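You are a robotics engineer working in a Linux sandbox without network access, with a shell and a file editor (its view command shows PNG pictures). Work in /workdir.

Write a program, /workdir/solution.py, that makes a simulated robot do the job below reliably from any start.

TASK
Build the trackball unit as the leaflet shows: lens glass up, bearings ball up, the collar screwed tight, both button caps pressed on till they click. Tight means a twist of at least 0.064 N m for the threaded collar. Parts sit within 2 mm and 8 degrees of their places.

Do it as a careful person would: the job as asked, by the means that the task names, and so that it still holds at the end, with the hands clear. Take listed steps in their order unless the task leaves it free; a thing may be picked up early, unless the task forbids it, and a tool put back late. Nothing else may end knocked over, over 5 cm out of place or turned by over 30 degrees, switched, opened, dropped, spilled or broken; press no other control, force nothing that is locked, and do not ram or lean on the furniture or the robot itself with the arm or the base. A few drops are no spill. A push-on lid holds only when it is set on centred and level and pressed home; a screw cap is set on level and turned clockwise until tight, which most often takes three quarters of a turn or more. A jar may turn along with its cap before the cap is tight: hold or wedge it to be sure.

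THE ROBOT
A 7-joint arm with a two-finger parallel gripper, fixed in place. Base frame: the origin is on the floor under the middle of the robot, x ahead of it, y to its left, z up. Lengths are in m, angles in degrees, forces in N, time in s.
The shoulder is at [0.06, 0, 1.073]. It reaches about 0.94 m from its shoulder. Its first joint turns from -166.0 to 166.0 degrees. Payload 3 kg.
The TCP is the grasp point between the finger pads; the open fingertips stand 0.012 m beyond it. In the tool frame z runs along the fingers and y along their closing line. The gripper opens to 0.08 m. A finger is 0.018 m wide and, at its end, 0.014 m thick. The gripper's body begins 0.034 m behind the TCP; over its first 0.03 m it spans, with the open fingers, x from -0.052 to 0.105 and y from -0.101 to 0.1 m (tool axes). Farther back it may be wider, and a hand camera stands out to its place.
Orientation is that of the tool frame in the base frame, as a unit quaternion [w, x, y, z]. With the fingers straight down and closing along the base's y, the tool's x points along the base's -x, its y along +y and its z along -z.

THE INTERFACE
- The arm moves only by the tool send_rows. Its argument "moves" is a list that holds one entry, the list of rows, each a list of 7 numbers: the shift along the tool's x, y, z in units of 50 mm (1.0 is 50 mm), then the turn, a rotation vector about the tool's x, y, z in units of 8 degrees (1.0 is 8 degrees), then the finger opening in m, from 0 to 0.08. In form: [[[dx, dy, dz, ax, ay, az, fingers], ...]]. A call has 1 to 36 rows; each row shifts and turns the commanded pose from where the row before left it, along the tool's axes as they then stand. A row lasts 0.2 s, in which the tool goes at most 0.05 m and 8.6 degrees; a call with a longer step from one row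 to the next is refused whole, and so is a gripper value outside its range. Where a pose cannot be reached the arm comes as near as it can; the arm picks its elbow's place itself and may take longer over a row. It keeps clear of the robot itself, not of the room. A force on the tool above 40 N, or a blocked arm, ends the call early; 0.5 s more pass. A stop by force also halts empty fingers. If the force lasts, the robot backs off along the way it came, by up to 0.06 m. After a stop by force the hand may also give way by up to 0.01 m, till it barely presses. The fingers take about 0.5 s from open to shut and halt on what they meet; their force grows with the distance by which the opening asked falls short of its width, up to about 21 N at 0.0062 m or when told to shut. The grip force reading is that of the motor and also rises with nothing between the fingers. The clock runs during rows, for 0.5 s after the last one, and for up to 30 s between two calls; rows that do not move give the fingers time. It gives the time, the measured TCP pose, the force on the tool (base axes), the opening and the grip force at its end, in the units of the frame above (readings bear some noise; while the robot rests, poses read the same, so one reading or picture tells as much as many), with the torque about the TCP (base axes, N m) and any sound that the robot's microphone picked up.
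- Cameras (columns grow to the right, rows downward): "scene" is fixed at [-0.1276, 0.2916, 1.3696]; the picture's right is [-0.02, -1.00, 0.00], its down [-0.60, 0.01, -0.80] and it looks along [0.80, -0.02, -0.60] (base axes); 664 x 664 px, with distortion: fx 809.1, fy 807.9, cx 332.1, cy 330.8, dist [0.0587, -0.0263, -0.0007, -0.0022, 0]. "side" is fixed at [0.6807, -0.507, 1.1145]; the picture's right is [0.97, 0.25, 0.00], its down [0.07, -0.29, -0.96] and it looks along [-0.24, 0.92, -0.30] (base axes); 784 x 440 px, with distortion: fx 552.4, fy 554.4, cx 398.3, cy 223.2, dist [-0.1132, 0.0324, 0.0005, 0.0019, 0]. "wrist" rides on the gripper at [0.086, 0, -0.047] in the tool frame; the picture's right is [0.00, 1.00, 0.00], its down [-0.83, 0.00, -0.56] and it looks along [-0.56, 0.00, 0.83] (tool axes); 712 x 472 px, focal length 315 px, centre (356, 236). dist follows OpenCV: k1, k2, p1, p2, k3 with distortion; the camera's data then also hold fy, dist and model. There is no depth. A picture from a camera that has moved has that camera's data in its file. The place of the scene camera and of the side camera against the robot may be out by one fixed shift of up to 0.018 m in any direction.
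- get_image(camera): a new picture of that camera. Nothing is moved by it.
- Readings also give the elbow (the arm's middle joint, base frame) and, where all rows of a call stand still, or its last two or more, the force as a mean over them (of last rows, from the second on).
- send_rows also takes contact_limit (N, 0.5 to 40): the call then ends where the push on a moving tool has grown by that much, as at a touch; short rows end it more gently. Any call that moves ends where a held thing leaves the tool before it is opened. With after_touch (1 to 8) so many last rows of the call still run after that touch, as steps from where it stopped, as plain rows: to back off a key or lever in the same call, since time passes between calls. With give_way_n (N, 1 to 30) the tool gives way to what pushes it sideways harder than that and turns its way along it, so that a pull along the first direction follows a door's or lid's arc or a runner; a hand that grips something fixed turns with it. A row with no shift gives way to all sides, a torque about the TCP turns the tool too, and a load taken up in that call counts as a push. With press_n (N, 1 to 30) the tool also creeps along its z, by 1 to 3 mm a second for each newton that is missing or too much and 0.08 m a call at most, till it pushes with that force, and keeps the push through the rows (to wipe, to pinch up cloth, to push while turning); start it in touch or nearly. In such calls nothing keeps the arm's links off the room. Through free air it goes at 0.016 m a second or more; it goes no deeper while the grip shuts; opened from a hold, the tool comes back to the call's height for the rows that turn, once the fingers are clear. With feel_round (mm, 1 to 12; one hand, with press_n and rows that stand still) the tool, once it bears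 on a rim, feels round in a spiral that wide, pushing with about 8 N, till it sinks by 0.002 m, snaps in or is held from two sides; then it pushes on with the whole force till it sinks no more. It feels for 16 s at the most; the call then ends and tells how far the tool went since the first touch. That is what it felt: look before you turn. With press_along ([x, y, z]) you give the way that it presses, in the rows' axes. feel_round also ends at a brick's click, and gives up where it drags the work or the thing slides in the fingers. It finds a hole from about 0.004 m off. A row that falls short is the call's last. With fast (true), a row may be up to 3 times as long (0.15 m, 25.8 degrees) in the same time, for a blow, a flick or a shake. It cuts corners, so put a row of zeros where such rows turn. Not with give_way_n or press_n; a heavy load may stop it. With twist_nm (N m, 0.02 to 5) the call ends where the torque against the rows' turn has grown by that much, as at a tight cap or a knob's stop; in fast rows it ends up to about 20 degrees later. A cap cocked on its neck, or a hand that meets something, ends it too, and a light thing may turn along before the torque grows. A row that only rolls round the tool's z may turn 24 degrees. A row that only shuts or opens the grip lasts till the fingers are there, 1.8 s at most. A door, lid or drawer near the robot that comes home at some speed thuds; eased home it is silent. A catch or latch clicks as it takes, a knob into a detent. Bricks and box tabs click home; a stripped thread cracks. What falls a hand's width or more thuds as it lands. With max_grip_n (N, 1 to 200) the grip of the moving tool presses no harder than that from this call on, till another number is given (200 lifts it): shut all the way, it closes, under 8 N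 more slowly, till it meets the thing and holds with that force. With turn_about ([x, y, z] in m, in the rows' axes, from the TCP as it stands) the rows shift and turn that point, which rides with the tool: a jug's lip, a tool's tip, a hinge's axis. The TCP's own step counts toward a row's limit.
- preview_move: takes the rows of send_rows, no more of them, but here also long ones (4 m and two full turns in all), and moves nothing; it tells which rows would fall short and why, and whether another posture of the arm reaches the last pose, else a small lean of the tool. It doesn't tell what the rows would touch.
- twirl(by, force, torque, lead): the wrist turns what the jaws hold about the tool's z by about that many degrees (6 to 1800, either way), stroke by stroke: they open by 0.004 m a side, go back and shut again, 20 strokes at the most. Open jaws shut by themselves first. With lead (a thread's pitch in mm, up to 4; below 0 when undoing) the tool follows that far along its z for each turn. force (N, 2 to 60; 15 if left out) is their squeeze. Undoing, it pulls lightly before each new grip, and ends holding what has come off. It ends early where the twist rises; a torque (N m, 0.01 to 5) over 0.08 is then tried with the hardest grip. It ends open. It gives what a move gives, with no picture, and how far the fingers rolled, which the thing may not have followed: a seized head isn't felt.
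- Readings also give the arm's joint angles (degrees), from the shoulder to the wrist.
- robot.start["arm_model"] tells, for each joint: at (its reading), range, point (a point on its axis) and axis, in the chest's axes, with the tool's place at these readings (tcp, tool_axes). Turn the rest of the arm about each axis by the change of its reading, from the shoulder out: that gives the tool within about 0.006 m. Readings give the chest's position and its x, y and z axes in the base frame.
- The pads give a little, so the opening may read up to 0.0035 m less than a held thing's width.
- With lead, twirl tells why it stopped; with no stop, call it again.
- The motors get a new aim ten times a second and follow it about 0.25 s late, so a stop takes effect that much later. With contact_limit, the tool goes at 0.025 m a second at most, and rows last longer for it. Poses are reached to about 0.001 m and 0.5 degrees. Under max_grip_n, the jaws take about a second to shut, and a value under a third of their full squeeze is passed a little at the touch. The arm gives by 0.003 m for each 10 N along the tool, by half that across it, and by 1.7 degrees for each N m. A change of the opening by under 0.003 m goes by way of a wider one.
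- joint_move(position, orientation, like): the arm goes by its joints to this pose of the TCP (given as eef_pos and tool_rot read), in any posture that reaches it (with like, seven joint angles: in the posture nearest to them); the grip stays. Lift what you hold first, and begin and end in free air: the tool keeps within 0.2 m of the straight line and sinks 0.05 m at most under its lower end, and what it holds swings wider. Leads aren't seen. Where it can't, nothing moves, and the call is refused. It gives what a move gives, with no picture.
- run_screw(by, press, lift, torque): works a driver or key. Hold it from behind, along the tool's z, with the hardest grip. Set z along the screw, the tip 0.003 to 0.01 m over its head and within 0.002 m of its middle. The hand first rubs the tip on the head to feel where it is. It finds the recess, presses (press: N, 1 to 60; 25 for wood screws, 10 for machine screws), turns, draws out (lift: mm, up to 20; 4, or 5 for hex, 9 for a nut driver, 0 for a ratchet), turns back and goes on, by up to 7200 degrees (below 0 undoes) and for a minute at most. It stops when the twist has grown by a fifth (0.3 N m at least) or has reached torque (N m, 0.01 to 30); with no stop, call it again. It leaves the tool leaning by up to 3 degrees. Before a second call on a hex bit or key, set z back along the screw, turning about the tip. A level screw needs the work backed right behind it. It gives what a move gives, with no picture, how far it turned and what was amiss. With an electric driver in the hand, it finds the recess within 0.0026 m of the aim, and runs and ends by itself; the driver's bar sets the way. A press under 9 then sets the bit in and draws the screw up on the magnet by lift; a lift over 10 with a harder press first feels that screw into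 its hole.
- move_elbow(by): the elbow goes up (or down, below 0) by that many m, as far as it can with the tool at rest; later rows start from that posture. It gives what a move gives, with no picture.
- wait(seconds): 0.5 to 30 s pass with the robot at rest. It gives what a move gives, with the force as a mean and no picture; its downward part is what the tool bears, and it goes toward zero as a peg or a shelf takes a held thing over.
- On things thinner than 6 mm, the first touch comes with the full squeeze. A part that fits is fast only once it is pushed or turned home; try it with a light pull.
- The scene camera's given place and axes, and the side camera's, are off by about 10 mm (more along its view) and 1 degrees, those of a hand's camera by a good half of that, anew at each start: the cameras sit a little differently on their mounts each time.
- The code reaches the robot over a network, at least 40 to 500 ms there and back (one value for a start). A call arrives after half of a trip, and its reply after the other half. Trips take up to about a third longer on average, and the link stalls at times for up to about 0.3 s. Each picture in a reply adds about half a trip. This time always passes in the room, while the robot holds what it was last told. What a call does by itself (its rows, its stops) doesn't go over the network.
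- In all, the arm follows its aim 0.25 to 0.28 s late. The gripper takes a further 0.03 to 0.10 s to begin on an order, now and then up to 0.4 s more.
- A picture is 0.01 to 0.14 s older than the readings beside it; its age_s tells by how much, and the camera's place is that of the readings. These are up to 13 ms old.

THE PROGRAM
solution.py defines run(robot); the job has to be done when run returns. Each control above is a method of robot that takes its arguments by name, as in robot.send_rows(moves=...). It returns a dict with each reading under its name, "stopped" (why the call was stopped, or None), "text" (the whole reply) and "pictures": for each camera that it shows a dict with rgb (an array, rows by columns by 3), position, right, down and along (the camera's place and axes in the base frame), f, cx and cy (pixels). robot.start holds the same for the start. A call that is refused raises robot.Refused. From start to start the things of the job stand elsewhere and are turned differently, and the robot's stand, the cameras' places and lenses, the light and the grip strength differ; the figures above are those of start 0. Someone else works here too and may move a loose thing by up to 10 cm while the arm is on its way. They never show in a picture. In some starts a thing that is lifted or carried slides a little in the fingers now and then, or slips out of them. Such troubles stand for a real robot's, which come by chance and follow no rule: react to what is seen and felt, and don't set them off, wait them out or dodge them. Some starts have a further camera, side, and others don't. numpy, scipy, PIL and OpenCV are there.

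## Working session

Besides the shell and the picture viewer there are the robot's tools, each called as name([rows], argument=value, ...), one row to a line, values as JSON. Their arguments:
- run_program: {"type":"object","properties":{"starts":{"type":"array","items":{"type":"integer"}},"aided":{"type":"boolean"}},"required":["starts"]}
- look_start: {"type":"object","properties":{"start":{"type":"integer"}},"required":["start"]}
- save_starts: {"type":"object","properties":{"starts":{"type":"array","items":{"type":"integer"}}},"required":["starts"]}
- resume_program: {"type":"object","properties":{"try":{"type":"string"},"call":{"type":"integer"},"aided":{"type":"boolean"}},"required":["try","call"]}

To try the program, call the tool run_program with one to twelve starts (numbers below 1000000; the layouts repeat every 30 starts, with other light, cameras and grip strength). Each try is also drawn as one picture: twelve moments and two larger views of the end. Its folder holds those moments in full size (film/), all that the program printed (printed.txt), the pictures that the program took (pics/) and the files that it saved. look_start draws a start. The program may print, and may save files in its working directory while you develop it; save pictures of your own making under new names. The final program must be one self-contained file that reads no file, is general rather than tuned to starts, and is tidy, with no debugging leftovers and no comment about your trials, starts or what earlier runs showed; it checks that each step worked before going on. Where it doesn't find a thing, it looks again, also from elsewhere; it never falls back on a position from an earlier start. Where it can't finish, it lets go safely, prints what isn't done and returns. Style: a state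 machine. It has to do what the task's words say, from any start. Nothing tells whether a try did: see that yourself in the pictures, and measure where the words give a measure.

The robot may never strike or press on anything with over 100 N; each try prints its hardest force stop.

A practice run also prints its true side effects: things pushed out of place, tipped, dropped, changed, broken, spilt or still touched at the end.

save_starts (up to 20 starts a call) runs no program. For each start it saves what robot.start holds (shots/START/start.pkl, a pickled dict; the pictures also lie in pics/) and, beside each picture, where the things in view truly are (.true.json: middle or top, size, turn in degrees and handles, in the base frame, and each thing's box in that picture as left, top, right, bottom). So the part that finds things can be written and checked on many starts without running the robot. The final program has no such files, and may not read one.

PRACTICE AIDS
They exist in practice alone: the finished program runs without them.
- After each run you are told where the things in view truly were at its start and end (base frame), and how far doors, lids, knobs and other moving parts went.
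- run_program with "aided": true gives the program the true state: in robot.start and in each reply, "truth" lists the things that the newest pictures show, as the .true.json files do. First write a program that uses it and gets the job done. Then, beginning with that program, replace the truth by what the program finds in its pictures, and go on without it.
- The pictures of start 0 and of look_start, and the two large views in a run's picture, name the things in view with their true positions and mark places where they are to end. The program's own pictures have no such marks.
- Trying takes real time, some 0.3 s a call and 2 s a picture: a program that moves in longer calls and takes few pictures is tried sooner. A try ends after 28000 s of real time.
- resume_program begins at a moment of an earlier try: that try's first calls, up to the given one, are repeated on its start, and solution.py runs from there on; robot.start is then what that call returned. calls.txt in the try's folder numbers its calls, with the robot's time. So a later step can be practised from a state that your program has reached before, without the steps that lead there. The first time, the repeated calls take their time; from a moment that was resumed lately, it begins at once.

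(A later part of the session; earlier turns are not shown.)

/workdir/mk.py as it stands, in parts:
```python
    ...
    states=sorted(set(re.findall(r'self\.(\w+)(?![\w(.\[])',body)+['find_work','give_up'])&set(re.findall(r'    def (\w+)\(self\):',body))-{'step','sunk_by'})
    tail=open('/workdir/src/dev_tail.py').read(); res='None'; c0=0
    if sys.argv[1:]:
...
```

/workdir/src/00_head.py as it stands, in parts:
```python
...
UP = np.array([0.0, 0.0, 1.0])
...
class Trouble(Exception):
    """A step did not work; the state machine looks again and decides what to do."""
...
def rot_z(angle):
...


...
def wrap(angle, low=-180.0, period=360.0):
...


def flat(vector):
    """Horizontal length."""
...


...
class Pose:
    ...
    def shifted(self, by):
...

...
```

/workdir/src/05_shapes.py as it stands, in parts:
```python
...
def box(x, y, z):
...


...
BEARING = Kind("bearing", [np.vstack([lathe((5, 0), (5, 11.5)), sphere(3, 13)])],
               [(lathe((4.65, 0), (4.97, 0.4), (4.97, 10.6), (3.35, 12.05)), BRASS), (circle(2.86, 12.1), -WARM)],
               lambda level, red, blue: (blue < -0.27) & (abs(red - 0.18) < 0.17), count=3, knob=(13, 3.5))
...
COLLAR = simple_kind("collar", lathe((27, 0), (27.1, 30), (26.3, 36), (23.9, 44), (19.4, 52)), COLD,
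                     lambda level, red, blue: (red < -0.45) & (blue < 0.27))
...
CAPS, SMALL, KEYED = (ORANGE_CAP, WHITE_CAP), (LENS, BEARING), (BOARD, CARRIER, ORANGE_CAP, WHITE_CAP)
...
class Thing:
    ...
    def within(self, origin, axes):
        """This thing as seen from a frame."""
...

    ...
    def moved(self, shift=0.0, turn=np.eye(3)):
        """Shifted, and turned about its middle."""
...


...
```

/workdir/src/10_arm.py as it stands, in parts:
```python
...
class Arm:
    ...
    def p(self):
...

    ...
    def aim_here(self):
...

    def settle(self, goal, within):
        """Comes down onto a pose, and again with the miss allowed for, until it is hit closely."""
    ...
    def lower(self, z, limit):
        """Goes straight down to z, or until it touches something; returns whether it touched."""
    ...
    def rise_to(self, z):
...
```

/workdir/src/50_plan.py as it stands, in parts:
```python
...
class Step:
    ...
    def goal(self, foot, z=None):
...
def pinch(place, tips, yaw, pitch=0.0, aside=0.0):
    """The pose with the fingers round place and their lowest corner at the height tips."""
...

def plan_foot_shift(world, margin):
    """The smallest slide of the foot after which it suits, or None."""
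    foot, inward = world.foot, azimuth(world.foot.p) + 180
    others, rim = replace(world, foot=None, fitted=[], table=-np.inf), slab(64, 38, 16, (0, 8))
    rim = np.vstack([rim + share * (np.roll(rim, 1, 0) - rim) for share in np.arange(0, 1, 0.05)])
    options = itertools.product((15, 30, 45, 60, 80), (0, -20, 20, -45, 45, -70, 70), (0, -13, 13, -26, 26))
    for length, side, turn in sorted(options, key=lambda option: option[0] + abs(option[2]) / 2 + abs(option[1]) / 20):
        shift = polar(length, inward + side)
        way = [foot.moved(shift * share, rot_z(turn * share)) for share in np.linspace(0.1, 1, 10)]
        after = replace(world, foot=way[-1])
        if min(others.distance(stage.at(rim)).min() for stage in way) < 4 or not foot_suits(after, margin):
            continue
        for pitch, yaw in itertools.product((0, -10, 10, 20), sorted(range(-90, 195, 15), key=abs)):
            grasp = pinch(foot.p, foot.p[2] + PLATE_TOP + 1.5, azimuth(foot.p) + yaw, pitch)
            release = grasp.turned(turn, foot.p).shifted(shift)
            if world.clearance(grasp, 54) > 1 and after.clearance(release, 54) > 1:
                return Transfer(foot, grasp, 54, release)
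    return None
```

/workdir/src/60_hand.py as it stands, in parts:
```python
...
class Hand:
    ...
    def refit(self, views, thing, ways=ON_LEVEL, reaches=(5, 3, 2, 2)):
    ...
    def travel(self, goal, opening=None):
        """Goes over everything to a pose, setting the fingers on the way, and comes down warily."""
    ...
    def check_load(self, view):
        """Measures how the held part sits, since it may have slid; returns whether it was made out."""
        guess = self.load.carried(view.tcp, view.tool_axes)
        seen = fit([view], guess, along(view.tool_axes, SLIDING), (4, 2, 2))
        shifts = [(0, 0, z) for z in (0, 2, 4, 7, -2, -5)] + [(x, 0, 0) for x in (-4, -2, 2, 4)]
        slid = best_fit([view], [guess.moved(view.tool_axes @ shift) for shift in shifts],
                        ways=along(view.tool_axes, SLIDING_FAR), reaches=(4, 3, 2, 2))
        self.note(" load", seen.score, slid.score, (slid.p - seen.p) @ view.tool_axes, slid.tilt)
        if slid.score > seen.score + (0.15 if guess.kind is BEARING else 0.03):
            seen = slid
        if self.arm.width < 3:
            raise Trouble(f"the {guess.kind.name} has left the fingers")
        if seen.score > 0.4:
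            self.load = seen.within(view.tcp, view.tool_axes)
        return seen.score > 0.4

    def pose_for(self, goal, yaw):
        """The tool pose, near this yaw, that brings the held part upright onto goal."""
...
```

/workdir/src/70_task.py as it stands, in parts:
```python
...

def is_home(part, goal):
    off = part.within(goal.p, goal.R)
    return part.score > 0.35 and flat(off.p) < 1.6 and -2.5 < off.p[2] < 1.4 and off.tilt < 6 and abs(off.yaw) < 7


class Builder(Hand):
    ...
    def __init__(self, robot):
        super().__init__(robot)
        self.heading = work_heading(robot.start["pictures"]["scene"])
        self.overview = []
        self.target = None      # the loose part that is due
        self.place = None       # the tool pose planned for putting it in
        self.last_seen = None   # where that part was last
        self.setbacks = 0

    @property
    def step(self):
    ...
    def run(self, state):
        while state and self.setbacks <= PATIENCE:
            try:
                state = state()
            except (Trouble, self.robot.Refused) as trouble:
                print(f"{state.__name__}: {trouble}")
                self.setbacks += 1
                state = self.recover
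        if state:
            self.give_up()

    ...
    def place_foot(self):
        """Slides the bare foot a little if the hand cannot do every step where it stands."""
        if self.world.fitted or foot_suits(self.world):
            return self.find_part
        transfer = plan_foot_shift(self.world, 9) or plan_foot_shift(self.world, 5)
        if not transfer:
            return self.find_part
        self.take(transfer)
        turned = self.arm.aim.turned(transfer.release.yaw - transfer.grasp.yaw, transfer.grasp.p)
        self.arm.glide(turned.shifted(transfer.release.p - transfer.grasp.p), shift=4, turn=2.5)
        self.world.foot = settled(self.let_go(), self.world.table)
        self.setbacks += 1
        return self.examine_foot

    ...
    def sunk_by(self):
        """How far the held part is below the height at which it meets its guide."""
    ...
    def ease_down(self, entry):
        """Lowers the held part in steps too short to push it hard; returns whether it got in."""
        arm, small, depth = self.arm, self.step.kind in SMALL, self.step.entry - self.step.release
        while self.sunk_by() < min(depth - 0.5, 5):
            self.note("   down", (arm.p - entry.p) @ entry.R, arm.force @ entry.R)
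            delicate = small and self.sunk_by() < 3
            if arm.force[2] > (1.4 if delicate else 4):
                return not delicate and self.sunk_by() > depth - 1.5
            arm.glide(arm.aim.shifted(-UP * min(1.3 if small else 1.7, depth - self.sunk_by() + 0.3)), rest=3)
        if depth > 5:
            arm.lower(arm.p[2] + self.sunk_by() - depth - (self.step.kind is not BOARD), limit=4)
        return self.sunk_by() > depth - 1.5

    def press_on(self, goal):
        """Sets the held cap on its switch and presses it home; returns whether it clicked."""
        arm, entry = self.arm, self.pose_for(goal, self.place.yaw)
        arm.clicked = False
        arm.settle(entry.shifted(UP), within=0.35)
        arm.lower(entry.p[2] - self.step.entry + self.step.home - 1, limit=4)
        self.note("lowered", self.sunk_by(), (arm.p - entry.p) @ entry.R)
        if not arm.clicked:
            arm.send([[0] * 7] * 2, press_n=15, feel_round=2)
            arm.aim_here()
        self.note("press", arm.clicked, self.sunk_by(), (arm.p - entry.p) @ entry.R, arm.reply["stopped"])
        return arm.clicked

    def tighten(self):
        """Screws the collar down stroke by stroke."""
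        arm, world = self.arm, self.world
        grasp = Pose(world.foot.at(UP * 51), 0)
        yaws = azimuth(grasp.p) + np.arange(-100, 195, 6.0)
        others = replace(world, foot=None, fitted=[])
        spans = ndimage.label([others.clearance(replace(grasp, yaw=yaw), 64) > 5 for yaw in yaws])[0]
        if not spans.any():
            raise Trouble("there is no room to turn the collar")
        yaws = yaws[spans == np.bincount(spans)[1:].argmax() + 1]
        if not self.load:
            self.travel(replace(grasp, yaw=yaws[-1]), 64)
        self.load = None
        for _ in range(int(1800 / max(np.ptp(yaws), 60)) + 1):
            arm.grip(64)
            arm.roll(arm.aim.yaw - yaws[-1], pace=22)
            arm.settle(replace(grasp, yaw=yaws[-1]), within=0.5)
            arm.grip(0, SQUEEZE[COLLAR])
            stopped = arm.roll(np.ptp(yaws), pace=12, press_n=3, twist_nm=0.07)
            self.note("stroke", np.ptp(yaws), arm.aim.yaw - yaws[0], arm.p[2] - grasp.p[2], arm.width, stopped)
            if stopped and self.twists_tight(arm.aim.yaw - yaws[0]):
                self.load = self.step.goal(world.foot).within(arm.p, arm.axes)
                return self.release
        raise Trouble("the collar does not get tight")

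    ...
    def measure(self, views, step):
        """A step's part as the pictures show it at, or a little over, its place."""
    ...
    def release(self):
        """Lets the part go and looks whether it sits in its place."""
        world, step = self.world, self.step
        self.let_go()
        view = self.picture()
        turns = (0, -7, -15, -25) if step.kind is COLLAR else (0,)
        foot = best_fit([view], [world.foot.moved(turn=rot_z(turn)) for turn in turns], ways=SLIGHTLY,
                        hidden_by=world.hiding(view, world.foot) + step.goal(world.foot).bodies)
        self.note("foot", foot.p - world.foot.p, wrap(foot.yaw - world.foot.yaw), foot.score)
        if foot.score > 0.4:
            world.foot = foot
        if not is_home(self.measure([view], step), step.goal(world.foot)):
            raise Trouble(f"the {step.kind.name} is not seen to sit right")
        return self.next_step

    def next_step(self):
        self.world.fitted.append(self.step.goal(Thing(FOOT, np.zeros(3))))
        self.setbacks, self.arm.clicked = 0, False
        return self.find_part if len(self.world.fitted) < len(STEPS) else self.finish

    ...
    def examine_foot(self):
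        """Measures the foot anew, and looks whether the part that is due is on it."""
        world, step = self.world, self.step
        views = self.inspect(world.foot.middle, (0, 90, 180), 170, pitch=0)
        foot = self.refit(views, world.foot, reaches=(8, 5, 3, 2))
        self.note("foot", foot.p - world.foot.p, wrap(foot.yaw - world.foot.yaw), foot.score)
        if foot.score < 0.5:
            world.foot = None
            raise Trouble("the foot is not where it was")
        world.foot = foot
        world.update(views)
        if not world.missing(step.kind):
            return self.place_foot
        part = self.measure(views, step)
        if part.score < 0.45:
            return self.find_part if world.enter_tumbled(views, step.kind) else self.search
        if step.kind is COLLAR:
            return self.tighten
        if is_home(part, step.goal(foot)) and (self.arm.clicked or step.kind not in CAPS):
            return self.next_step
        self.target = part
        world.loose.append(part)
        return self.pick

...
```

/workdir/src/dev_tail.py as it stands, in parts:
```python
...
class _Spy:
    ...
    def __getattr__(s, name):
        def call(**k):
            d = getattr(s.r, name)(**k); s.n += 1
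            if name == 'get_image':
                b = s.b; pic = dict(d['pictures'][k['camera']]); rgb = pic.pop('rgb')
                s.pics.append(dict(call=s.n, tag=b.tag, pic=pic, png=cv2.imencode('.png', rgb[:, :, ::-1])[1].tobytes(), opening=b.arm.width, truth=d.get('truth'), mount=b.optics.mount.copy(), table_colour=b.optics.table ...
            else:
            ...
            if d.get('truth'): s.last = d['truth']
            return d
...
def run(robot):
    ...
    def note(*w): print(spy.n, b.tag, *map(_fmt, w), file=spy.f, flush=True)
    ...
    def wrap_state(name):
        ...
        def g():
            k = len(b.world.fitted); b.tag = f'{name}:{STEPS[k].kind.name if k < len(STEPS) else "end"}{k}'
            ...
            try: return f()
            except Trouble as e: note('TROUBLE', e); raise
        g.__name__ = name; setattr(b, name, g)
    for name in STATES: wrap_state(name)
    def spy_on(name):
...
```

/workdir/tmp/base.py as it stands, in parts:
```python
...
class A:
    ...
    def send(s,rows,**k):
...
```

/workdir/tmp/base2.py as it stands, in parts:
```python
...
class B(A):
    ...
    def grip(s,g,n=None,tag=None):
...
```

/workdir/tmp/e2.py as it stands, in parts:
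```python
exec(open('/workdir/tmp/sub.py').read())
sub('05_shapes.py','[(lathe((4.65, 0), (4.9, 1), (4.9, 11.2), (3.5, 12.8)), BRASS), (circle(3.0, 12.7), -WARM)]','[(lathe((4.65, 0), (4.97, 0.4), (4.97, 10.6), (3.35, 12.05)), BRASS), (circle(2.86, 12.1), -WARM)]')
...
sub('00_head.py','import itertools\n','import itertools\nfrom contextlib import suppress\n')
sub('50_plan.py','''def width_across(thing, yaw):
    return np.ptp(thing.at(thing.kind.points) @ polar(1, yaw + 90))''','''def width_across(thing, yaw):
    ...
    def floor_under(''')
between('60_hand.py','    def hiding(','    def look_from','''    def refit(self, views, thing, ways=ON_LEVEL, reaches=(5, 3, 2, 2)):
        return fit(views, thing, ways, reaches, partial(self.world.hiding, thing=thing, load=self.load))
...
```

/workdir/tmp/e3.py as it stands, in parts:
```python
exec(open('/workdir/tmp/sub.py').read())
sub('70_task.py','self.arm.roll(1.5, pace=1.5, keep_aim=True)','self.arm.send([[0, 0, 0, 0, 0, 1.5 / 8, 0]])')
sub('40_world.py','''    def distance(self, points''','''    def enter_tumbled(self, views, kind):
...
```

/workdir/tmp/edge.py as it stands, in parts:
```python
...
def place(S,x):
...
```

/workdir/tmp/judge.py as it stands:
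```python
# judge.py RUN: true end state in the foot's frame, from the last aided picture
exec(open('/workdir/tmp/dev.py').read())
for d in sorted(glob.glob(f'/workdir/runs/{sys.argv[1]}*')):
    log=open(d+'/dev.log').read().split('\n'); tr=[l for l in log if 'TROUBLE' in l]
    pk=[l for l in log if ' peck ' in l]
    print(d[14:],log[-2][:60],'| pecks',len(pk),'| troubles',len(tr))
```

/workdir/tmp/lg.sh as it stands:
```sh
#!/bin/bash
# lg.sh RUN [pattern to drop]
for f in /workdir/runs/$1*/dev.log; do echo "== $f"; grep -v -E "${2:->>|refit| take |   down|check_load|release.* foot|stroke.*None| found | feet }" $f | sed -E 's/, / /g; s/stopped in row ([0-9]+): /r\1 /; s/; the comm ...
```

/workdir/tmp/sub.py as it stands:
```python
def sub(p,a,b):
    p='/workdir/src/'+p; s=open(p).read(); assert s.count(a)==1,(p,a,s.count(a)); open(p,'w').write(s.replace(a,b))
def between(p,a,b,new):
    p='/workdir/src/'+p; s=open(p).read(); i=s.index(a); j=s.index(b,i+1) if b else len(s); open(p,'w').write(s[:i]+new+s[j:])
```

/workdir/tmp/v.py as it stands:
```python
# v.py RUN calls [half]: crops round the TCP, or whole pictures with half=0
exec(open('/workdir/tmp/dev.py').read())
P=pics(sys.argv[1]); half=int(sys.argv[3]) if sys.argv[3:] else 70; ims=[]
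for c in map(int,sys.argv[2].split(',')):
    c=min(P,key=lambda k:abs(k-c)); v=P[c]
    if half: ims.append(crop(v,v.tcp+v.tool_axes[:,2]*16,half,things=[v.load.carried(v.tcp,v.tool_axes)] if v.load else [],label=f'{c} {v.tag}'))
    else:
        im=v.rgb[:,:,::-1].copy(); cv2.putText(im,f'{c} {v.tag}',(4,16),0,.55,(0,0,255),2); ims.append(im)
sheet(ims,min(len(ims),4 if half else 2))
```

```bash
cd /workdir && cp -r src tmp/src_020 && cat > tmp/e1.py <<'EOF'
exec(open('/workdir/tmp/sub.py').read())
T='70_task.py'
sub(T,'''            except (Trouble, self.robot.Refused) as trouble:
                print(f"{state.__name__}: {trouble}")''','''            except Exception as trouble:   # a refused call or a failed computation is a setback like any other
                print(f"{state.__name__}: {trouble}")''')
sub(T,'''def is_home(part, goal):
    off = part.within(goal.p, goal.R)
    return part.score > 0.35 and flat(off.p) < 1.6 and -2.5 < off.p[2] < 1.4 and off.tilt < 6 and abs(off.yaw) < 7
''','''def is_home(part, goal, slack=1.0):
    """Whether a measured part is at its goal; slack widens the tolerances."""
    off = part.within(goal.p, goal.R)
    errors = (flat(off.p) / 1.6, off.p[2] / 1.4, -off.p[2] / 2.5, off.tilt / 6, abs(off.yaw) / 7)
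    return part.score > 0.35 and max(errors) < slack
''')
sub(T,'''        transfer = plan_foot_shift(self.world, 9) or plan_foot_shift(self.world, 5)
''','''        short, long = (15, 30, 45), (60, 80)
        shifts = (plan_foot_shift(self.world, *option) for option in ((short, 9), (short, 5), (long, 9), (long, 5)))
        transfer = next(filter(None, shifts), None)
''')
sub('50_plan.py','def plan_foot_shift(world, margin):','def plan_foot_shift(world, lengths, margin):')
sub('50_plan.py','itertools.product((15, 30, 45, 60, 80), (0,','itertools.product(lengths, (0,')
between(T,'    def press_on(self, goal):','    def tighten','''    def press_on(self, goal):
        """Sets the held cap on its switch and presses; returns whether it went onto the switch."""
        arm, entry = self.arm, self.pose_for(goal, self.place.yaw)
        arm.clicked = self.pressed = False
        arm.settle(entry.shifted(UP), within=0.35)
        arm.lower(entry.p[2] - self.step.entry + self.step.home - 1, limit=4)
        self.note("lowered", self.sunk_by(), (arm.p - entry.p) @ entry.R)
        if not arm.clicked:
            arm.send([[0] * 7] * 2, press_n=15, feel_round=3)
            arm.aim_here()
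        self.note("press", arm.clicked, self.sunk_by(), (arm.p - entry.p) @ entry.R, arm.reply["stopped"])
        return arm.clicked or self.sunk_by() > 3.5

    def press_home(self):
        """Presses with shut fingers on the cap that sits on its switch but has not clicked."""
        arm, cap = self.arm, self.step.goal(self.world.foot)
        self.travel(pinch(cap.p, cap.top + 12, self.place.yaw))
        arm.grip(0, 20)
        arm.lower(arm.p[2] - 14, limit=4)
        arm.send([[0] * 7] * 10, press_n=20)
        arm.aim_here()
        self.note("pressed", arm.clicked, arm.p[2] - 12 - cap.top, arm.force)
        arm.rise_to(cap.top + 40)
        arm.grip(60)
        self.pressed = True
        return self.examine_foot

''')
sub(T,'''        self.setbacks = 0

    @property''','''        self.pressed = False    # whether the cap that is due has been pressed from above
        self.setbacks = 0

    @property''')
sub(T,'''        if not is_home(self.measure([view], step), step.goal(world.foot)):
            raise Trouble(f"the {step.kind.name} is not seen to sit right")
        return self.next_step
''','''        if is_home(self.measure([view], step), step.goal(world.foot)) and (self.arm.clicked or step.kind not in CAPS):
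            return self.next_step
        self.setbacks += 1
        return self.examine_foot
''')
sub(T,'''        self.setbacks, self.arm.clicked = 0, False
''','''        self.setbacks, self.arm.clicked, self.pressed = 0, False, False
''')
sub(T,'''        foot = self.refit(views, world.foot, reaches=(8, 5, 3, 2))
        self.note("foot", foot.p - world.foot.p, wrap(foot.yaw - world.foot.yaw), foot.score)
        if foot.score < 0.5:''','''        foot = self.refit(views, world.foot, reaches=(8, 5, 3, 2))
        if foot.score < 0.55:
            guesses = [world.foot.moved([x, y, 0], rot_z(turn)) for x, y, turn in box((-7, 0, 7), (-7, 0, 7), (-8, 0, 8))]
            foot = max((self.refit(views, guess, reaches=(8, 6, 4, 2)) for guess in guesses), key=lambda foot: foot.score)
        self.note("foot", foot.p - world.foot.p, wrap(foot.yaw - world.foot.yaw), foot.score)
        if foot.score < 0.42:''')
sub(T,'''        if is_home(part, step.goal(foot)) and (self.arm.clicked or step.kind not in CAPS):
            return self.next_step
''','''        if step.kind not in CAPS:
            if is_home(part, step.goal(foot)):
                return self.next_step
        elif is_home(part, step.goal(foot), slack=2.5):
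            if self.arm.clicked:
                return self.next_step
            if not self.pressed:
                return self.press_home
''')
sub(T,'''        return self.sunk_by() > depth - 1.5

    def press_on''','''        return self.sunk_by() > depth - (2.6 if self.step.kind is COLLAR else 1.5)

    def press_on''')
sub('60_hand.py','(0.15 if guess.kind is BEARING else 0.03)','(0.15 if guess.kind in (BEARING, *CAPS) else 0.03)')
sub('dev_tail.py',"            except Trouble as e: note('TROUBLE', e); raise\n","            except Trouble as e: note('TROUBLE', e); raise\n            except Exception as e: note('TROUBLE CRASH', traceback.format_exc()[-900:]); raise\n")
sub('dev_tail.py',"cv2.imencode('.png', rgb[:, :, ::-1])[1].tobytes()","cv2.imencode('.webp', rgb[:, :, ::-1], [cv2.IMWRITE_WEBP_QUALITY, 101])[1].tobytes()")
EOF
python3 tmp/e1.py && python3 mk.py && python3 - <<'EOF'
import cv2,time,numpy as np
im=cv2.imread('/workdir/start0/pics/000_wrist.png')
t=time.process_time(); a=cv2.imencode('.webp',im,[cv2.IMWRITE_WEBP_QUALITY,101])[1]; print(len(a),time.process_time()-t, abs(cv2.imdecode(a,1).astype(int)-im).max())
t=time.process_time(); a=cv2.imencode('.png',im)[1]; print(len(a),time.process_time()-t)
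EOF
```

```text
95842
297092 0.220669272 0
482324 0.011991847
```

run_program(starts=[61,63,64,66,67,68,69,70,72,73,74,75], aided=true)

```text
start 61: the program ran to its end; ended at 927 s after 417 calls; force stops 0; side effects: none; picture: runs/021_start61/film.png
truly, at the start (base frame, m): weighted foot middle [0.626, 0.56, 0.757], turned 61.0 degrees; blue sensor board middle [0.403, 0.687, 0.755], turned -2.0 degrees; bearing carrier middle [0.575, 0.409, 0.747], turned -53.0 degrees; lens barrel middle [0.476, 0.734, 0.746], turned -33.0 degrees; ball bearing unit middle [0.518, 0.501, 0.748], turned 59.0 degrees; ball bearing unit middle [0.554, 0.461, 0.748], turned 5.0 degrees; ball bearing unit middle [0.447, 0.627, 0.752], turned -34.0 degrees; red ball middle [0.67, 0.338, 0.757], turned 104.0 degrees; threaded collar middle [0.782, 0.444, 0.766], turned -171.0 degrees; button cap middle [0.741, 0.299, 0.746], turned 70.0 degrees; button cap middle [0.656, 0.42, 0.746], turned 165.0 degrees; small parts tray middle [0.429, 0.646, 0.746], turned -22.0 degrees
truly, at the end (base frame, m): weighted foot middle [0.583, 0.534, 0.757], turned 77.0 degrees; blue sensor board middle [0.583, 0.535, 0.766], turned 77.0 degrees; bearing carrier middle [0.583, 0.534, 0.772], turned 77.0 degrees; lens barrel middle [0.583, 0.535, 0.775], turned 1.0 degrees; ball bearing unit middle [0.57, 0.538, 0.782], turned 58.0 degrees; ball bearing unit middle [0.587, 0.522, 0.782], turned 32.0 degrees; ball bearing unit middle [0.592, 0.544, 0.782], turned -36.0 degrees; red ball middle [0.583, 0.534, 0.802], turned 101.0 degrees; threaded collar middle [0.583, 0.534, 0.782], turned 169.0 degrees; button cap middle [0.572, 0.488, 0.763], turned 76.0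 degrees; button cap middle [0.594, 0.58, 0.764], turned 77.0 degrees; small parts tray middle [0.429, 0.646, 0.746], turned -22.0 degrees; leaflet middle [0.78, 0.681, 0.873], turned -45.0 degrees
pick: the carrier is not where it was
The trackball unit is built.

start 63: the program ran to its end; ended at 595 s after 337 calls; force stops 0; side effects: none; picture: runs/021_start63/film.png
truly, at the start (base frame, m): weighted foot middle [0.472, 0.493, 0.757], turned -137.0 degrees; blue sensor board middle [0.342, 0.649, 0.755], turned -22.0 degrees; bearing carrier middle [0.35, 0.422, 0.747], turned 1.0 degrees; lens barrel middle [0.288, 0.478, 0.747], turned -50.0 degrees; ball bearing unit middle [0.557, 0.281, 0.748], turned -119.0 degrees; ball bearing unit middle [0.611, 0.307, 0.748], turned -101.0 degrees; ball bearing unit middle [0.556, 0.481, 0.748], turned -66.0 degrees; red ball middle [0.364, 0.53, 0.761], turned 112.0 degrees; threaded collar middle [0.516, 0.365, 0.766], turned -101.0 degrees; button cap middle [0.606, 0.438, 0.746], turned 41.0 degrees; button cap middle [0.778, 0.289, 0.746], turned -16.0 degrees; small parts tray middle [0.354, 0.601, 0.746], turned -42.0 degrees
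truly, at the end (base frame, m): weighted foot middle [0.472, 0.493, 0.757], turned -138.0 degrees; blue sensor board middle [0.472, 0.493, 0.766], turned -137.0 degrees; bearing carrier middle [0.472, 0.492, 0.772], turned -136.0 degrees; lens barrel middle [0.472, 0.492, 0.775], turned -48.0 degrees; ball bearing unit middle [0.476, 0.505, 0.782], turned -122.0 degrees; ball bearing unit middle [0.481, 0.483, 0.782], turned 30.0 degrees; red ball middle [0.472, 0.492, 0.802], turned 115.0 degrees; threaded collar middle [0.472, 0.493, 0.782], turned -99.0 degrees; button cap middle [0.507, 0.524, 0.763], turned -138.0 degrees; button cap middle [0.437, 0.461, 0.763], turned 42.0 degrees; leaflet middle [0.686, 0.585, 0.873], turned -47.0 degrees; small parts tray middle [0.354, 0.601, 0.746], turned -42.0 degrees
The trackball unit is built.

start 64: the program ran to its end; ended at 609 s after 330 calls; force stops 0; side effects: none; picture: runs/021_start64/film.png
truly, at the start (base frame, m): weighted foot middle [0.522, 0.343, 0.757], turned 67.0 degrees; blue sensor board middle [0.414, 0.6, 0.755], turned -27.0 degrees; bearing carrier middle [0.528, 0.155, 0.747], turned 23.0 degrees; lens barrel middle [0.456, 0.481, 0.751], turned 45.0 degrees; ball bearing unit middle [0.33, 0.349, 0.748], turned -48.0 degrees; ball bearing unit middle [0.272, 0.626, 0.748], turned -118.0 degrees; ball bearing unit middle [0.365, 0.389, 0.748], turned 79.0 degrees; red ball middle [0.311, 0.694, 0.757], turned -50.0 degrees; threaded collar middle [0.61, 0.26, 0.766], turned 179.0 degrees; button cap middle [0.59, 0.108, 0.746], turned -108.0 degrees; button cap middle [0.809, 0.167, 0.746], turned -164.0 degrees
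truly, at the end (base frame, m): weighted foot middle [0.522, 0.343, 0.757], turned 67.0 degrees; blue sensor board middle [0.522, 0.343, 0.766], turned 67.0 degrees; bearing carrier middle [0.522, 0.343, 0.772], turned 67.0 degrees; lens barrel middle [0.522, 0.343, 0.775], turned 128.0 degrees; ball bearing unit middle [0.524, 0.33, 0.782], turned -53.0 degrees; ball bearing unit middle [0.533, 0.351, 0.782], turned -122.0 degrees; ball bearing unit middle [0.51, 0.348, 0.782], turned 77.0 degrees; red ball middle [0.522, 0.343, 0.801], turned -53.0 degrees; threaded collar middle [0.522, 0.343, 0.782], turned -165.0 degrees; button cap middle [0.503, 0.3, 0.763], turned -114.0 degrees; button cap middle [0.54, 0.386, 0.763], turned -114.0 degrees; small parts tray middle [0.421, 0.551, 0.746], turned -47.0 degrees; leaflet middle [0.674, 0.575, 0.873], turned -45.0 degrees
The trackball unit is built.

start 66: the program ran to its end; ended at 543 s after 235 calls; force stops 0; side effects: none; picture: runs/021_start66/film.png
truly, at the start (base frame, m): weighted foot middle [0.55, 0.383, 0.757], turned 92.0 degrees; blue sensor board middle [0.317, 0.699, 0.755], turned -25.0 degrees; bearing carrier middle [0.3, 0.455, 0.747], turned 135.0 degrees; lens barrel middle [0.398, 0.738, 0.747], turned -162.0 degrees; ball bearing unit middle [0.279, 0.582, 0.748], turned 40.0 degrees; ball bearing unit middle [0.512, 0.619, 0.748], turned 158.0 degrees; ball bearing unit middle [0.296, 0.785, 0.748], turned 148.0 degrees; red ball middle [0.246, 0.663, 0.761], turned -69.0 degrees; threaded collar middle [0.421, 0.442, 0.766], turned 5.0 degrees; button cap middle [0.709, 0.299, 0.746], turned -44.0 degrees; button cap middle [0.628, 0.187, 0.746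], turned -140.0 degrees; small parts tray middle [0.325, 0.651, 0.746], turned -45.0 degrees; leaflet middle [0.639, 0.681, 0.873], turned -45.0 degrees
truly, at the end (base frame, m): weighted foot middle [0.55, 0.383, 0.757], turned 92.0 degrees; blue sensor board middle [0.55, 0.383, 0.766], turned 93.0 degrees; bearing carrier middle [0.55, 0.383, 0.773], turned 93.0 degrees; lens barrel middle [0.478, 0.539, 0.747], turned -125.0 degrees; ball bearing unit middle [0.279, 0.582, 0.748], turned 40.0 degrees; ball bearing unit middle [0.512, 0.619, 0.748], turned 158.0 degrees; ball bearing unit middle [0.296, 0.785, 0.748], turned 148.0 degrees; red ball middle [0.246, 0.663, 0.761], turned -69.0 degrees; threaded collar middle [0.482, 0.503, 0.766], turned 2.0 degrees; button cap middle [0.709, 0.299, 0.746], turned -44.0 degrees; button cap middle [0.628, 0.187, 0.746], turned -140.0 degrees
pick: stopped in row 4: the force on the tool changed by as much as was asked; the commanded pose now lies on the row's line, as far along as the tool got
pick: the lens is not where it was
pick: the lens is not where it was
Not fitted: lens, bearing, bearing, bearing, ball, collar, orange cap, white cap

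start 67: the program ran to its end; ended at 669 s after 354 calls; force stops 0; side effects: none; picture: runs/021_start67/film.png
truly, at the start (base frame, m): weighted foot middle [0.553, 0.527, 0.757], turned -115.0 degrees; blue sensor board middle [0.363, 0.679, 0.755], turned -22.0 degrees; bearing carrier middle [0.781, 0.234, 0.747], turned 131.0 degrees; lens barrel middle [0.516, 0.381, 0.747], turned -32.0 degrees; ball bearing unit middle [0.464, 0.628, 0.752], turned -29.0 degrees; ball bearing unit middle [0.427, 0.459, 0.748], turned 98.0 degrees; ball bearing unit middle [0.456, 0.706, 0.748], turned 139.0 degrees; red ball middle [0.58, 0.374, 0.757], turned 139.0 degrees; threaded collar middle [0.65, 0.419, 0.766], turned 58.0 degrees; button cap middle [0.601, 0.295, 0.746], turned -180.0 degrees; button cap middle [0.684, 0.491, 0.746], turned -101.0 degrees; small parts tray middle [0.374, 0.632, 0.746], turned -42.0 degrees
truly, at the end (base frame, m): weighted foot middle [0.552, 0.526, 0.757], turned -115.0 degrees; blue sensor board middle [0.552, 0.526, 0.766], turned -115.0 degrees; bearing carrier middle [0.552, 0.526, 0.772], turned -115.0 degrees; lens barrel middle [0.552, 0.526, 0.775], turned -33.0 degrees; ball bearing unit middle [0.551, 0.54, 0.782], turned -51.0 degrees; ball bearing unit middle [0.564, 0.521, 0.782], turned 94.0 degrees; ball bearing unit middle [0.541, 0.519, 0.782], turned 151.0 degrees; red ball middle [0.552, 0.526, 0.802], turned 139.0 degrees; threaded collar middle [0.552, 0.526, 0.782], turned 58.0 degrees; button cap middle [0.573, 0.569, 0.763], turned -116.0 degrees; button cap middle [0.532, 0.484, 0.763], turned -115.0 degrees; leaflet middle [0.71, 0.681, 0.873], turned -45.0 degrees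; small parts tray middle [0.374, 0.632, 0.746], turned -42.0 degrees
The trackball unit is built.

start 68: the program ran to its end; ended at 760 s after 342 calls; force stops 0; side effects: none; picture: runs/021_start68/film.png
truly, at the start (base frame, m): weighted foot middle [0.603, 0.522, 0.757], turned 172.0 degrees; blue sensor board middle [0.365, 0.654, 0.755], turned -23.0 degrees; bearing carrier middle [0.726, 0.157, 0.747], turned -177.0 degrees; lens barrel middle [0.434, 0.784, 0.747], turned 3.0 degrees; ball bearing unit middle [0.541, 0.447, 0.748], turned 32.0 degrees; ball bearing unit middle [0.666, 0.445, 0.748], turned 63.0 degrees; ball bearing unit middle [0.47, 0.513, 0.748], turned -66.0 degrees; red ball middle [0.31, 0.768, 0.757], turned 52.0 degrees; threaded collar middle [0.464, 0.425, 0.766], turned -34.0 degrees; button cap middle [0.653, 0.307, 0.746], turned 26.0 degrees; button cap middle [0.718, 0.285, 0.746], turned -16.0 degrees
truly, at the end (base frame, m): weighted foot middle [0.594, 0.512, 0.757], turned 171.0 degrees; blue sensor board middle [0.594, 0.512, 0.766], turned 171.0 degrees; bearing carrier middle [0.594, 0.512, 0.772], turned 171.0 degrees; lens barrel middle [0.594, 0.512, 0.775], turned 19.0 degrees; ball bearing unit middle [0.592, 0.499, 0.782], turned -77.0 degrees; ball bearing unit middle [0.607, 0.517, 0.782], turned 73.0 degrees; ball bearing unit middle [0.584, 0.52, 0.782], turned -54.0 degrees; red ball middle [0.594, 0.512, 0.802], turned 57.0 degrees; threaded collar middle [0.594, 0.512, 0.782], turned -32.0 degrees; button cap middle [0.64, 0.505, 0.763], turned -9.0 degrees; button cap middle [0.548, 0.519, 0.763], turned -9.0 degrees; leaflet middle [0.71, 0.681, 0.873], turned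 -45.0 degrees; small parts tray middle [0.376, 0.606, 0.746], turned -43.0 degrees
The trackball unit is built.

start 69: the program ran to its end; ended at 485 s after 165 calls; force stops 1, the hardest at 40 N; side effects: none; picture: runs/021_start69/film.png
truly, at the start (base frame, m): weighted foot middle [0.641, 0.048, 0.757], turned 146.0 degrees; blue sensor board middle [0.768, 0.27, 0.755], turned -70.0 degrees; bearing carrier middle [0.614, 0.181, 0.747], turned -77.0 degrees; lens barrel middle [0.587, 0.25, 0.747], turned -11.0 degrees; ball bearing unit middle [0.719, 0.359, 0.748], turned -150.0 degrees; ball bearing unit middle [0.65, -0.086, 0.748], turned 13.0 degrees; ball bearing unit middle [0.664, -0.042, 0.748], turned 114.0 degrees; red ball middle [0.633, 0.312, 0.757], turned -91.0 degrees; threaded collar middle [0.726, -0.147, 0.766], turned -11.0 degrees; button cap middle [0.792, -0.252, 0.746], turned 14.0 degrees; button cap middle [0.794, 0.055, 0.746], turned 174.0 degrees
truly, at the end (base frame, m): weighted foot middle [0.641, 0.047, 0.757], turned 145.0 degrees; blue sensor board middle [0.624, -0.007, 0.751], turned -77.0 degrees; bearing carrier middle [0.614, 0.181, 0.747], turned -77.0 degrees; lens barrel middle [0.587, 0.25, 0.747], turned -11.0 degrees; ball bearing unit middle [0.719, 0.359, 0.748], turned -150.0 degrees; ball bearing unit middle [0.65, -0.086, 0.748], turned 13.0 degrees; ball bearing unit middle [0.664, -0.042, 0.748], turned 114.0 degrees; red ball middle [0.633, 0.312, 0.757], turned -91.0 degrees; threaded collar middle [0.726, -0.147, 0.766], turned -11.0 degrees; button cap middle [0.792, -0.252, 0.746], turned 14.0 degrees; button cap middle [0.794, 0.055, 0.746], turned 174.0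 degrees; small parts tray middle [0.74, 0.23, 0.746], turned -90.0 degrees; leaflet middle [0.957, 0.026, 0.873], turned -91.0 degrees
insert: stopped in row 6: the held thing left the tool; the commanded pose is now the measured one
put_aside: the board has left the fingers
pick: the board is not where it was
insert: the board is askew in the fingers
pick: the fingers did not get the board
insert: stopped in row 26: the held thing left the tool; the commanded pose is now the measured one
put_aside: the board has left the fingers
pick: the board is not where it was
pick: the board is not where it was
Not fitted: board, carrier, lens, bearing, bearing, bearing, ball, collar, orange cap, white cap

start 70: the program ran to its end; ended at 857 s after 384 calls; force stops 0; side effects: none; picture: runs/021_start70/film.png
truly, at the start (base frame, m): weighted foot middle [0.466, 0.51, 0.757], turned -108.0 degrees; blue sensor board middle [0.362, 0.711, 0.755], turned -22.0 degrees; bearing carrier middle [0.457, 0.341, 0.747], turned 53.0 degrees; lens barrel middle [0.317, 0.522, 0.747], turned 101.0 degrees; ball bearing unit middle [0.436, 0.696, 0.752], turned 29.0 degrees; ball bearing unit middle [0.439, 0.4, 0.748], turned -97.0 degrees; ball bearing unit middle [0.262, 0.581, 0.748], turned -62.0 degrees; red ball middle [0.366, 0.443, 0.757], turned -142.0 degrees; threaded collar middle [0.619, 0.354, 0.766], turned -104.0 degrees; button cap middle [0.521, 0.377, 0.746], turned -46.0 degrees; button cap middle [0.563, 0.439, 0.746], turned 61.0 degrees
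truly, at the end (base frame, m): weighted foot middle [0.466, 0.509, 0.757], turned -109.0 degrees; blue sensor board middle [0.466, 0.509, 0.766], turned -108.0 degrees; bearing carrier middle [0.465, 0.509, 0.772], turned -108.0 degrees; lens barrel middle [0.466, 0.509, 0.775], turned 61.0 degrees; ball bearing unit middle [0.455, 0.5, 0.782], turned 50.0 degrees; ball bearing unit middle [0.478, 0.504, 0.782], turned -66.0 degrees; ball bearing unit middle [0.463, 0.522, 0.782], turned -63.0 degrees; red ball middle [0.465, 0.509, 0.802], turned -147.0 degrees; threaded collar middle [0.466, 0.509, 0.782], turned -107.0 degrees; button cap middle [0.481, 0.554, 0.763], turned -109.0 degrees; button cap middle [0.451, 0.465, 0.763], turned 71.0 degrees; small parts tray middle [0.373, 0.663, 0.746], turned -42.0 degrees; leaflet middle [0.639, 0.681, 0.873], turned -45.0 degrees
pick: the lens is not where it was
The trackball unit is built.

start 72: the program ran to its end; ended at 705 s after 385 calls; force stops 0; side effects: none; picture: runs/021_start72/film.png
truly, at the start (base frame, m): weighted foot middle [0.638, 0.488, 0.757], turned 108.0 degrees; blue sensor board middle [0.408, 0.711, 0.755], turned -25.0 degrees; bearing carrier middle [0.768, 0.211, 0.747], turned -37.0 degrees; lens barrel middle [0.332, 0.506, 0.747], turned 104.0 degrees; ball bearing unit middle [0.458, 0.376, 0.748], turned -5.0 degrees; ball bearing unit middle [0.54, 0.456, 0.748], turned -131.0 degrees; ball bearing unit middle [0.47, 0.633, 0.752], turned 93.0 degrees; red ball middle [0.537, 0.315, 0.757], turned 164.0 degrees; threaded collar middle [0.691, 0.263, 0.766], turned 1.0 degrees; button cap middle [0.766, 0.387, 0.746], turned -15.0 degrees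; button cap middle [0.56, 0.406, 0.746], turned 6.0 degrees
truly, at the end (base frame, m): weighted foot middle [0.627, 0.477, 0.757], turned 109.0 degrees; blue sensor board middle [0.627, 0.477, 0.766], turned 109.0 degrees; bearing carrier middle [0.627, 0.477, 0.772], turned 109.0 degrees; lens barrel middle [0.627, 0.477, 0.775], turned 107.0 degrees; ball bearing unit middle [0.637, 0.468, 0.782], turned -8.0 degrees; ball bearing unit middle [0.614, 0.472, 0.782], turned -130.0 degrees; ball bearing unit middle [0.629, 0.49, 0.782], turned 94.0 degrees; red ball middle [0.627, 0.477, 0.801], turned 168.0 degrees; threaded collar middle [0.627, 0.477, 0.782], turned 10.0 degrees; button cap middle [0.642, 0.432, 0.763], turned -72.0 degrees; button cap middle [0.612, 0.521, 0.763], turned -72.0 degrees; leaflet middle [0.745, 0.646, 0.873], turned -45.0 degrees; small parts tray middle [0.416, 0.663, 0.746], turned -45.0 degrees
insert: the foot is not where it was
The trackball unit is built.

start 73: the program ran to its end; ended at 747 s after 380 calls; force stops 0; side effects: none; picture: runs/021_start73/film.png
truly, at the start (base frame, m): weighted foot middle [0.335, 0.53, 0.757], turned -44.0 degrees; blue sensor board middle [0.444, 0.66, 0.755], turned -28.0 degrees; bearing carrier middle [0.526, 0.398, 0.747], turned -109.0 degrees; lens barrel middle [0.571, 0.535, 0.747], turned -22.0 degrees; ball bearing unit middle [0.494, 0.728, 0.748], turned 6.0 degrees; ball bearing unit middle [0.333, 0.653, 0.748], turned 58.0 degrees; ball bearing unit middle [0.547, 0.488, 0.748], turned 78.0 degrees; red ball middle [0.627, 0.408, 0.757], turned -100.0 degrees; threaded collar middle [0.742, 0.161, 0.766], turned -4.0 degrees; button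 cap middle [0.602, 0.554, 0.746], turned 48.0 degrees; button cap middle [0.726, 0.409, 0.746], turned -95.0 degrees; small parts tray middle [0.45, 0.612, 0.746], turned -48.0 degrees
truly, at the end (base frame, m): weighted foot middle [0.335, 0.53, 0.757], turned -44.0 degrees; blue sensor board middle [0.335, 0.531, 0.766], turned -44.0 degrees; bearing carrier middle [0.334, 0.53, 0.772], turned -44.0 degrees; lens barrel middle [0.335, 0.53, 0.775], turned -20.0 degrees; ball bearing unit middle [0.338, 0.517, 0.782], turned 17.0 degrees; ball bearing unit middle [0.344, 0.54, 0.782], turned 129.0 degrees; ball bearing unit middle [0.322, 0.533, 0.782], turned 75.0 degrees; red ball middle [0.335, 0.53, 0.802], turned -99.0 degrees; threaded collar middle [0.335, 0.53, 0.782], turned -2.0 degrees; button cap middle [0.301, 0.563, 0.763], turned 136.0 degrees; button cap middle [0.369, 0.498, 0.763], turned -43.0 degrees; small parts tray middle [0.45, 0.612, 0.746], turned -48.0 degrees; leaflet middle [0.745, 0.646, 0.873], turned -45.0 degrees
insert: stopped in row 12: the held thing left the tool; the commanded pose is now the measured one
put_aside: the board has left the fingers
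insert: the board is askew in the fingers
The trackball unit is built.

start 74: the program ran to its end; ended at 1315 s after 668 calls; force stops 0; side effects: none; picture: runs/021_start74/film.png
truly, at the start (base frame, m): weighted foot middle [0.842, -0.176, 0.757], turned 167.0 degrees; blue sensor board middle [0.842, 0.134, 0.755], turned -60.0 degrees; bearing carrier middle [0.7, -0.095, 0.747], turned 77.0 degrees; lens barrel middle [0.635, -0.113, 0.747], turned -149.0 degrees; ball bearing unit middle [0.669, -0.22, 0.748], turned -19.0 degrees; ball bearing unit middle [0.765, -0.059, 0.748], turned 64.0 degrees; ball bearing unit middle [0.876, -0.094, 0.748], turned 4.0 degrees; red ball middle [0.679, -0.005, 0.757], turned 12.0 degrees; threaded collar middle [0.725, -0.263, 0.766], turned 11.0 degrees; button cap middle [0.825, -0.328, 0.746], turned -110.0 degrees; button cap middle [0.828, -0.058, 0.746], turned -64.0 degrees
truly, at the end (base frame, m): weighted foot middle [0.785, -0.164, 0.757], turned 148.0 degrees; blue sensor board middle [0.785, -0.164, 0.766], turned 148.0 degrees; bearing carrier middle [0.785, -0.164, 0.772], turned 148.0 degrees; lens barrel middle [0.784, -0.164, 0.775], turned -149.0 degrees; ball bearing unit middle [0.778, -0.153, 0.782], turned -97.0 degrees; ball bearing unit middle [0.778, -0.176, 0.782], turned 68.0 degrees; ball bearing unit middle [0.798, -0.165, 0.782], turned 10.0 degrees; red ball middle [0.785, -0.164, 0.802], turned 13.0 degrees; threaded collar middle [0.785, -0.164, 0.782], turned -6.0 degrees; button cap middle [0.825, -0.189, 0.763], turned -32.0 degrees; button cap middle [0.745, -0.139, 0.763], turned -32.0 degrees; leaflet middle [1.029, -0.129, 0.873], turned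 -90.0 degrees; small parts tray middle [0.822, 0.09, 0.746], turned -80.0 degrees
pick: stopped in row 8: the held thing left the tool; the commanded pose is now the measured one
insert: the bearing does not go in
insert: stopped in row 17: the held thing left the tool; the commanded pose is now the measured one
The trackball unit is built.

start 75: the program ran to its end; ended at 680 s after 333 calls; force stops 0; side effects: none; picture: runs/021_start75/film.png
truly, at the start (base frame, m): weighted foot middle [0.575, 0.423, 0.757], turned 123.0 degrees; blue sensor board middle [0.455, 0.66, 0.755], turned -27.0 degrees; bearing carrier middle [0.6, 0.219, 0.747], turned 125.0 degrees; lens barrel middle [0.531, 0.288, 0.747], turned -12.0 degrees; ball bearing unit middle [0.644, 0.275, 0.748], turned 40.0 degrees; ball bearing unit middle [0.687, 0.433, 0.748], turned -75.0 degrees; ball bearing unit middle [0.538, 0.526, 0.745], turned -136.0 degrees; red ball middle [0.497, 0.356, 0.757], turned -174.0 degrees; threaded collar middle [0.736, 0.257, 0.766], turned -149.0 degrees; button cap middle [0.773, 0.193, 0.746], turned 85.0 degrees; button cap middle [0.701, 0.369, 0.746], turned 26.0 degrees
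truly, at the end (base frame, m): weighted foot middle [0.575, 0.423, 0.757], turned 123.0 degrees; blue sensor board middle [0.574, 0.423, 0.766], turned 123.0 degrees; bearing carrier middle [0.575, 0.424, 0.772], turned 123.0 degrees; lens barrel middle [0.575, 0.424, 0.775], turned -12.0 degrees; ball bearing unit middle [0.586, 0.418, 0.782], turned 63.0 degrees; ball bearing unit middle [0.564, 0.417, 0.782], turned -72.0 degrees; ball bearing unit middle [0.242, 0.623, 0.745], turned -111.0 degrees; red ball middle [0.497, 0.356, 0.757], turned -174.0 degrees; threaded collar middle [0.736, 0.257, 0.766], turned -149.0 degrees; button cap middle [0.773, 0.193, 0.746], turned 85.0 degrees; button cap middle [0.701, 0.369, 0.746], turned 26.0 degrees; small parts tray middle [0.462, 0.612, 0.746], turned -47.0 degrees
pick: stopped in row 12: the held thing left the tool; the commanded pose is now the measured one
insert: stopped in row 17: the held thing left the tool; the commanded pose is now the measured one
Not fitted: bearing, ball, collar, orange cap, white cap
```

```bash
cd /workdir; tmp/lg.sh 021_start66 'down|check_load| found | feet ' | tail -62; python3 tmp/judge.py 021
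```

```text
69 carrier1 peck True [0.31 0.17 9.34] [-0.6 -0.02 -1.0]
69 carrier1 >> t=144.2 real=148 cpu=22
72 carrier1 foot [0.41 -0.16 0.0] 0.03 0.68
72 carrier1  refit carrier d [-0.2 0.33 0.23] 0.20 s 0.91
72 carrier1  refit carrier d [-0.21 0.33 -2.26] 0.19 s 0.91
72 carrier1  refit carrier d [-0.27 0.32 -1.31] 0.04 s 0.14
72 carrier1  refit carrier d [0.01 0.27 1.56] 1.48 s 0.17
72 carrier1 seen [0.34 0.18 0.23] 0.23 0.20 0.91
72 carrier1 >> t=147.1 real=151 cpu=23
72 lens2 >> t=147.1 real=151 cpu=23
76 lens2 >> t=156.4 real=159 cpu=24
80 lens2  refit lens d [0.33 0.13 0.0] -0.63 s 0.92
83 lens2  take [2.34 0.01 14.48] [-10.22 -0.11] -120.50 s 0.92 w 11.10
85 lens2 TROUBLE r4 the force on the tool changed by as much as was asked
85 lens2 >> t=178.1 real=173 cpu=25
85 lens2 >> t=178.1 real=173 cpu=25
88 lens2  load 0.10 0.23 [-0.95 0.0 -0.13] 8.81
91 lens2 >> t=189.4 real=182 cpu=25
97 lens2  refit foot d [-0.21 0.04 0.0] -0.07 s 0.87
97 lens2 foot [-0.21 0.04 0.0] -0.07 0.87
97 lens2 >> t=205.3 real=193 cpu=26
97 lens2 >> t=205.3 real=193 cpu=26
101 lens2 >> t=213.3 real=199 cpu=27
105 lens2  refit lens d [0.0 0.0 0.0] 0.00 s 0.00
105 lens2 TROUBLE the lens is not where it was
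105 lens2 >> t=223.0 real=208 cpu=30
106 lens2 >> t=224.2 real=208 cpu=30
112 lens2  refit foot d [-0.2 0.12 0.0] 0.06 s 0.83
112 lens2 foot [-0.2 0.12 0.0] 0.06 0.83
112 lens2  refit lens d [0.32 0.25 -1.75] 0.00 s 0.00
112 lens2  refit lens d [-0.05 -0.11 -0.46] 0.01 s 0.14
112 lens2  refit lens d [0.1 0.07 1.7] 0.00 s 0.12
112 lens2  refit lens d [0.17 0.07 0.58] -0.01 s 0.17
112 lens2 seen [0.06 -0.18 9.58] 0.92 -0.01 0.17
112 lens2 >> t=240.5 real=220 cpu=31
116 lens2 >> t=250.0 real=228 cpu=33
120 lens2 >> t=258.2 real=235 cpu=34
120 lens2 >> t=258.2 real=235 cpu=34
124 lens2 >> t=269.8 real=242 cpu=35
128 lens2 >> t=278.0 real=250 cpu=36
132 lens2  refit lens d [0.0 0.0 0.0] 0.00 s 0.00
132 lens2 TROUBLE the lens is not where it was
132 lens2 >> t=288.2 real=260 cpu=40
133 lens2 >> t=289.4 real=261 cpu=40
139 lens2  refit foot d [0.05 -0.15 0.0] -0.10 s 0.84
139 lens2 foot [0.05 -0.15 0.0] -0.10 0.84
139 lens2 >> t=305.7 real=272 cpu=41
139 lens2 >> t=305.7 real=272 cpu=41
145 lens2 >> t=319.9 real=283 cpu=43
145 lens2 >> t=319.9 real=283 cpu=43
165 lens2 >> t=373.3 real=323 cpu=49
171 lens2 >> t=387.3 real=334 cpu=51
171 lens2 >> t=387.3 real=334 cpu=51
188 lens2 >> t=429.8 real=366 cpu=55
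194 lens2 >> t=443.0 real=377 cpu=56
194 lens2 >> t=443.0 real=377 cpu=56
210 lens2 >> t=481.1 real=404 cpu=60
216 lens2 >> t=496.2 real=416 cpu=61
216 lens2 >> t=496.2 real=416 cpu=61
229 lens2 >> t=526.7 real=438 cpu=64
233 lens2 >> t=538.2 real=447 cpu=65
235 lens2 END real=449
021_start61 417 finish:end10 END real=792 | pecks 9 | troubles 1
021_start63 337 finish:end10 END real=631 | pecks 12 | troubles 0
021_start64 330 finish:end10 END real=607 | pecks 11 | troubles 0
021_start66 235 give_up:lens2 END real=449 | pecks 2 | troubles 3
021_start67 354 finish:end10 END real=642 | pecks 9 | troubles 0
021_start68 342 finish:end10 END real=674 | pecks 8 | troubles 0
021_start69 165 give_up:board0 END real=449 | pecks 0 | troubles 9
021_start70 384 finish:end10 END real=784 | pecks 15 | troubles 1
021_start72 385 finish:end10 END real=666 | pecks 9 | troubles 1
021_start73 380 finish:end10 END real=689 | pecks 10 | troubles 3
021_start74 668 finish:end10 END real=1265 | pecks 37 | troubles 3
021_start75 333 give_up:bearing5 END real=557 | pecks 7 | troubles 2
```

```bash
cd /workdir && sed -n '/^8[3-9] /p;/^9[01] /p' runs/021_start66/calls.log | cut -c1-260; python3 tmp/v.py 021_start66 74,80,88,99,105,116 0
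```

```text
83 pick:lens2 1 {} 171.6 [398.3, 738.1, 754.9] [-0.4, 0.8, -0.7] [-0.03, -0.01, -0.01] 0.0111 17.6 ['mean force: [-0.08, 0.26, -0.13]']
84 pick:lens2 21 {} 176.6 [477.5, 541.6, 813.7] [0.6, -1.1, -0.1] [0.0, 0.02, -0.07] 0.0111 17.5 ['mean force: [-0.11, -0.1, -0.03]']
85 pick:lens2 12 {'contact_limit': 6} 178.1 [477.4, 541.2, 805.5] [0.7, 0.4, 0.6] [0.0, 0.03, 0.02] 0.0111 17.7 ["stopped in row 4: the force on the tool changed by as much as was asked; the commanded pose now lies on the row's line, as far along as the tool g
86 put_aside:lens2 15 {} 181.7 [477.2, 539.6, 813.0] [0.4, -0.1, -0.2] [-0.01, -0.01, -0.04] 0.0111 17.7 ['mean force: [0.14, -0.02, -0.16]']
87 put_aside:lens2 12 {'contact_limit': 6} 184.7 [477.3, 539.4, 767.6] [-0.4, -0.9, 0.2] [0.02, -0.02, 0.03] 0.0111 17.3 ['mean force: [0.0, 0.01, -0.03]']
89 put_aside:lens2 6 {'contact_limit': 3} 186.6 [477.7, 539.3, 760.6] [-0.8, -0.8, 0.3] [0.01, -0.01, -0.03] 0.0111 18.1 ["stopped in row 5: the force on the tool changed by as much as was asked; the commanded pose now lies on the row's line, as far along as t
90 put_aside:lens2 1 {} 187.8 [477.7, 539.3, 760.6] [0.2, -0.1, -0.8] [-0.02, -0.01, 0.01] 0.0169 0.1 ['mean force: [-0.29, -0.01, 0.01]']
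91 put_aside:lens2 5 {} 189.4 [477.2, 539.3, 782.6] [0.3, 0.0, 0.4] [0.02, 0.01, -0.02] 0.0169 0.1 ['mean force: [0.26, -0.09, -0.05]']
```

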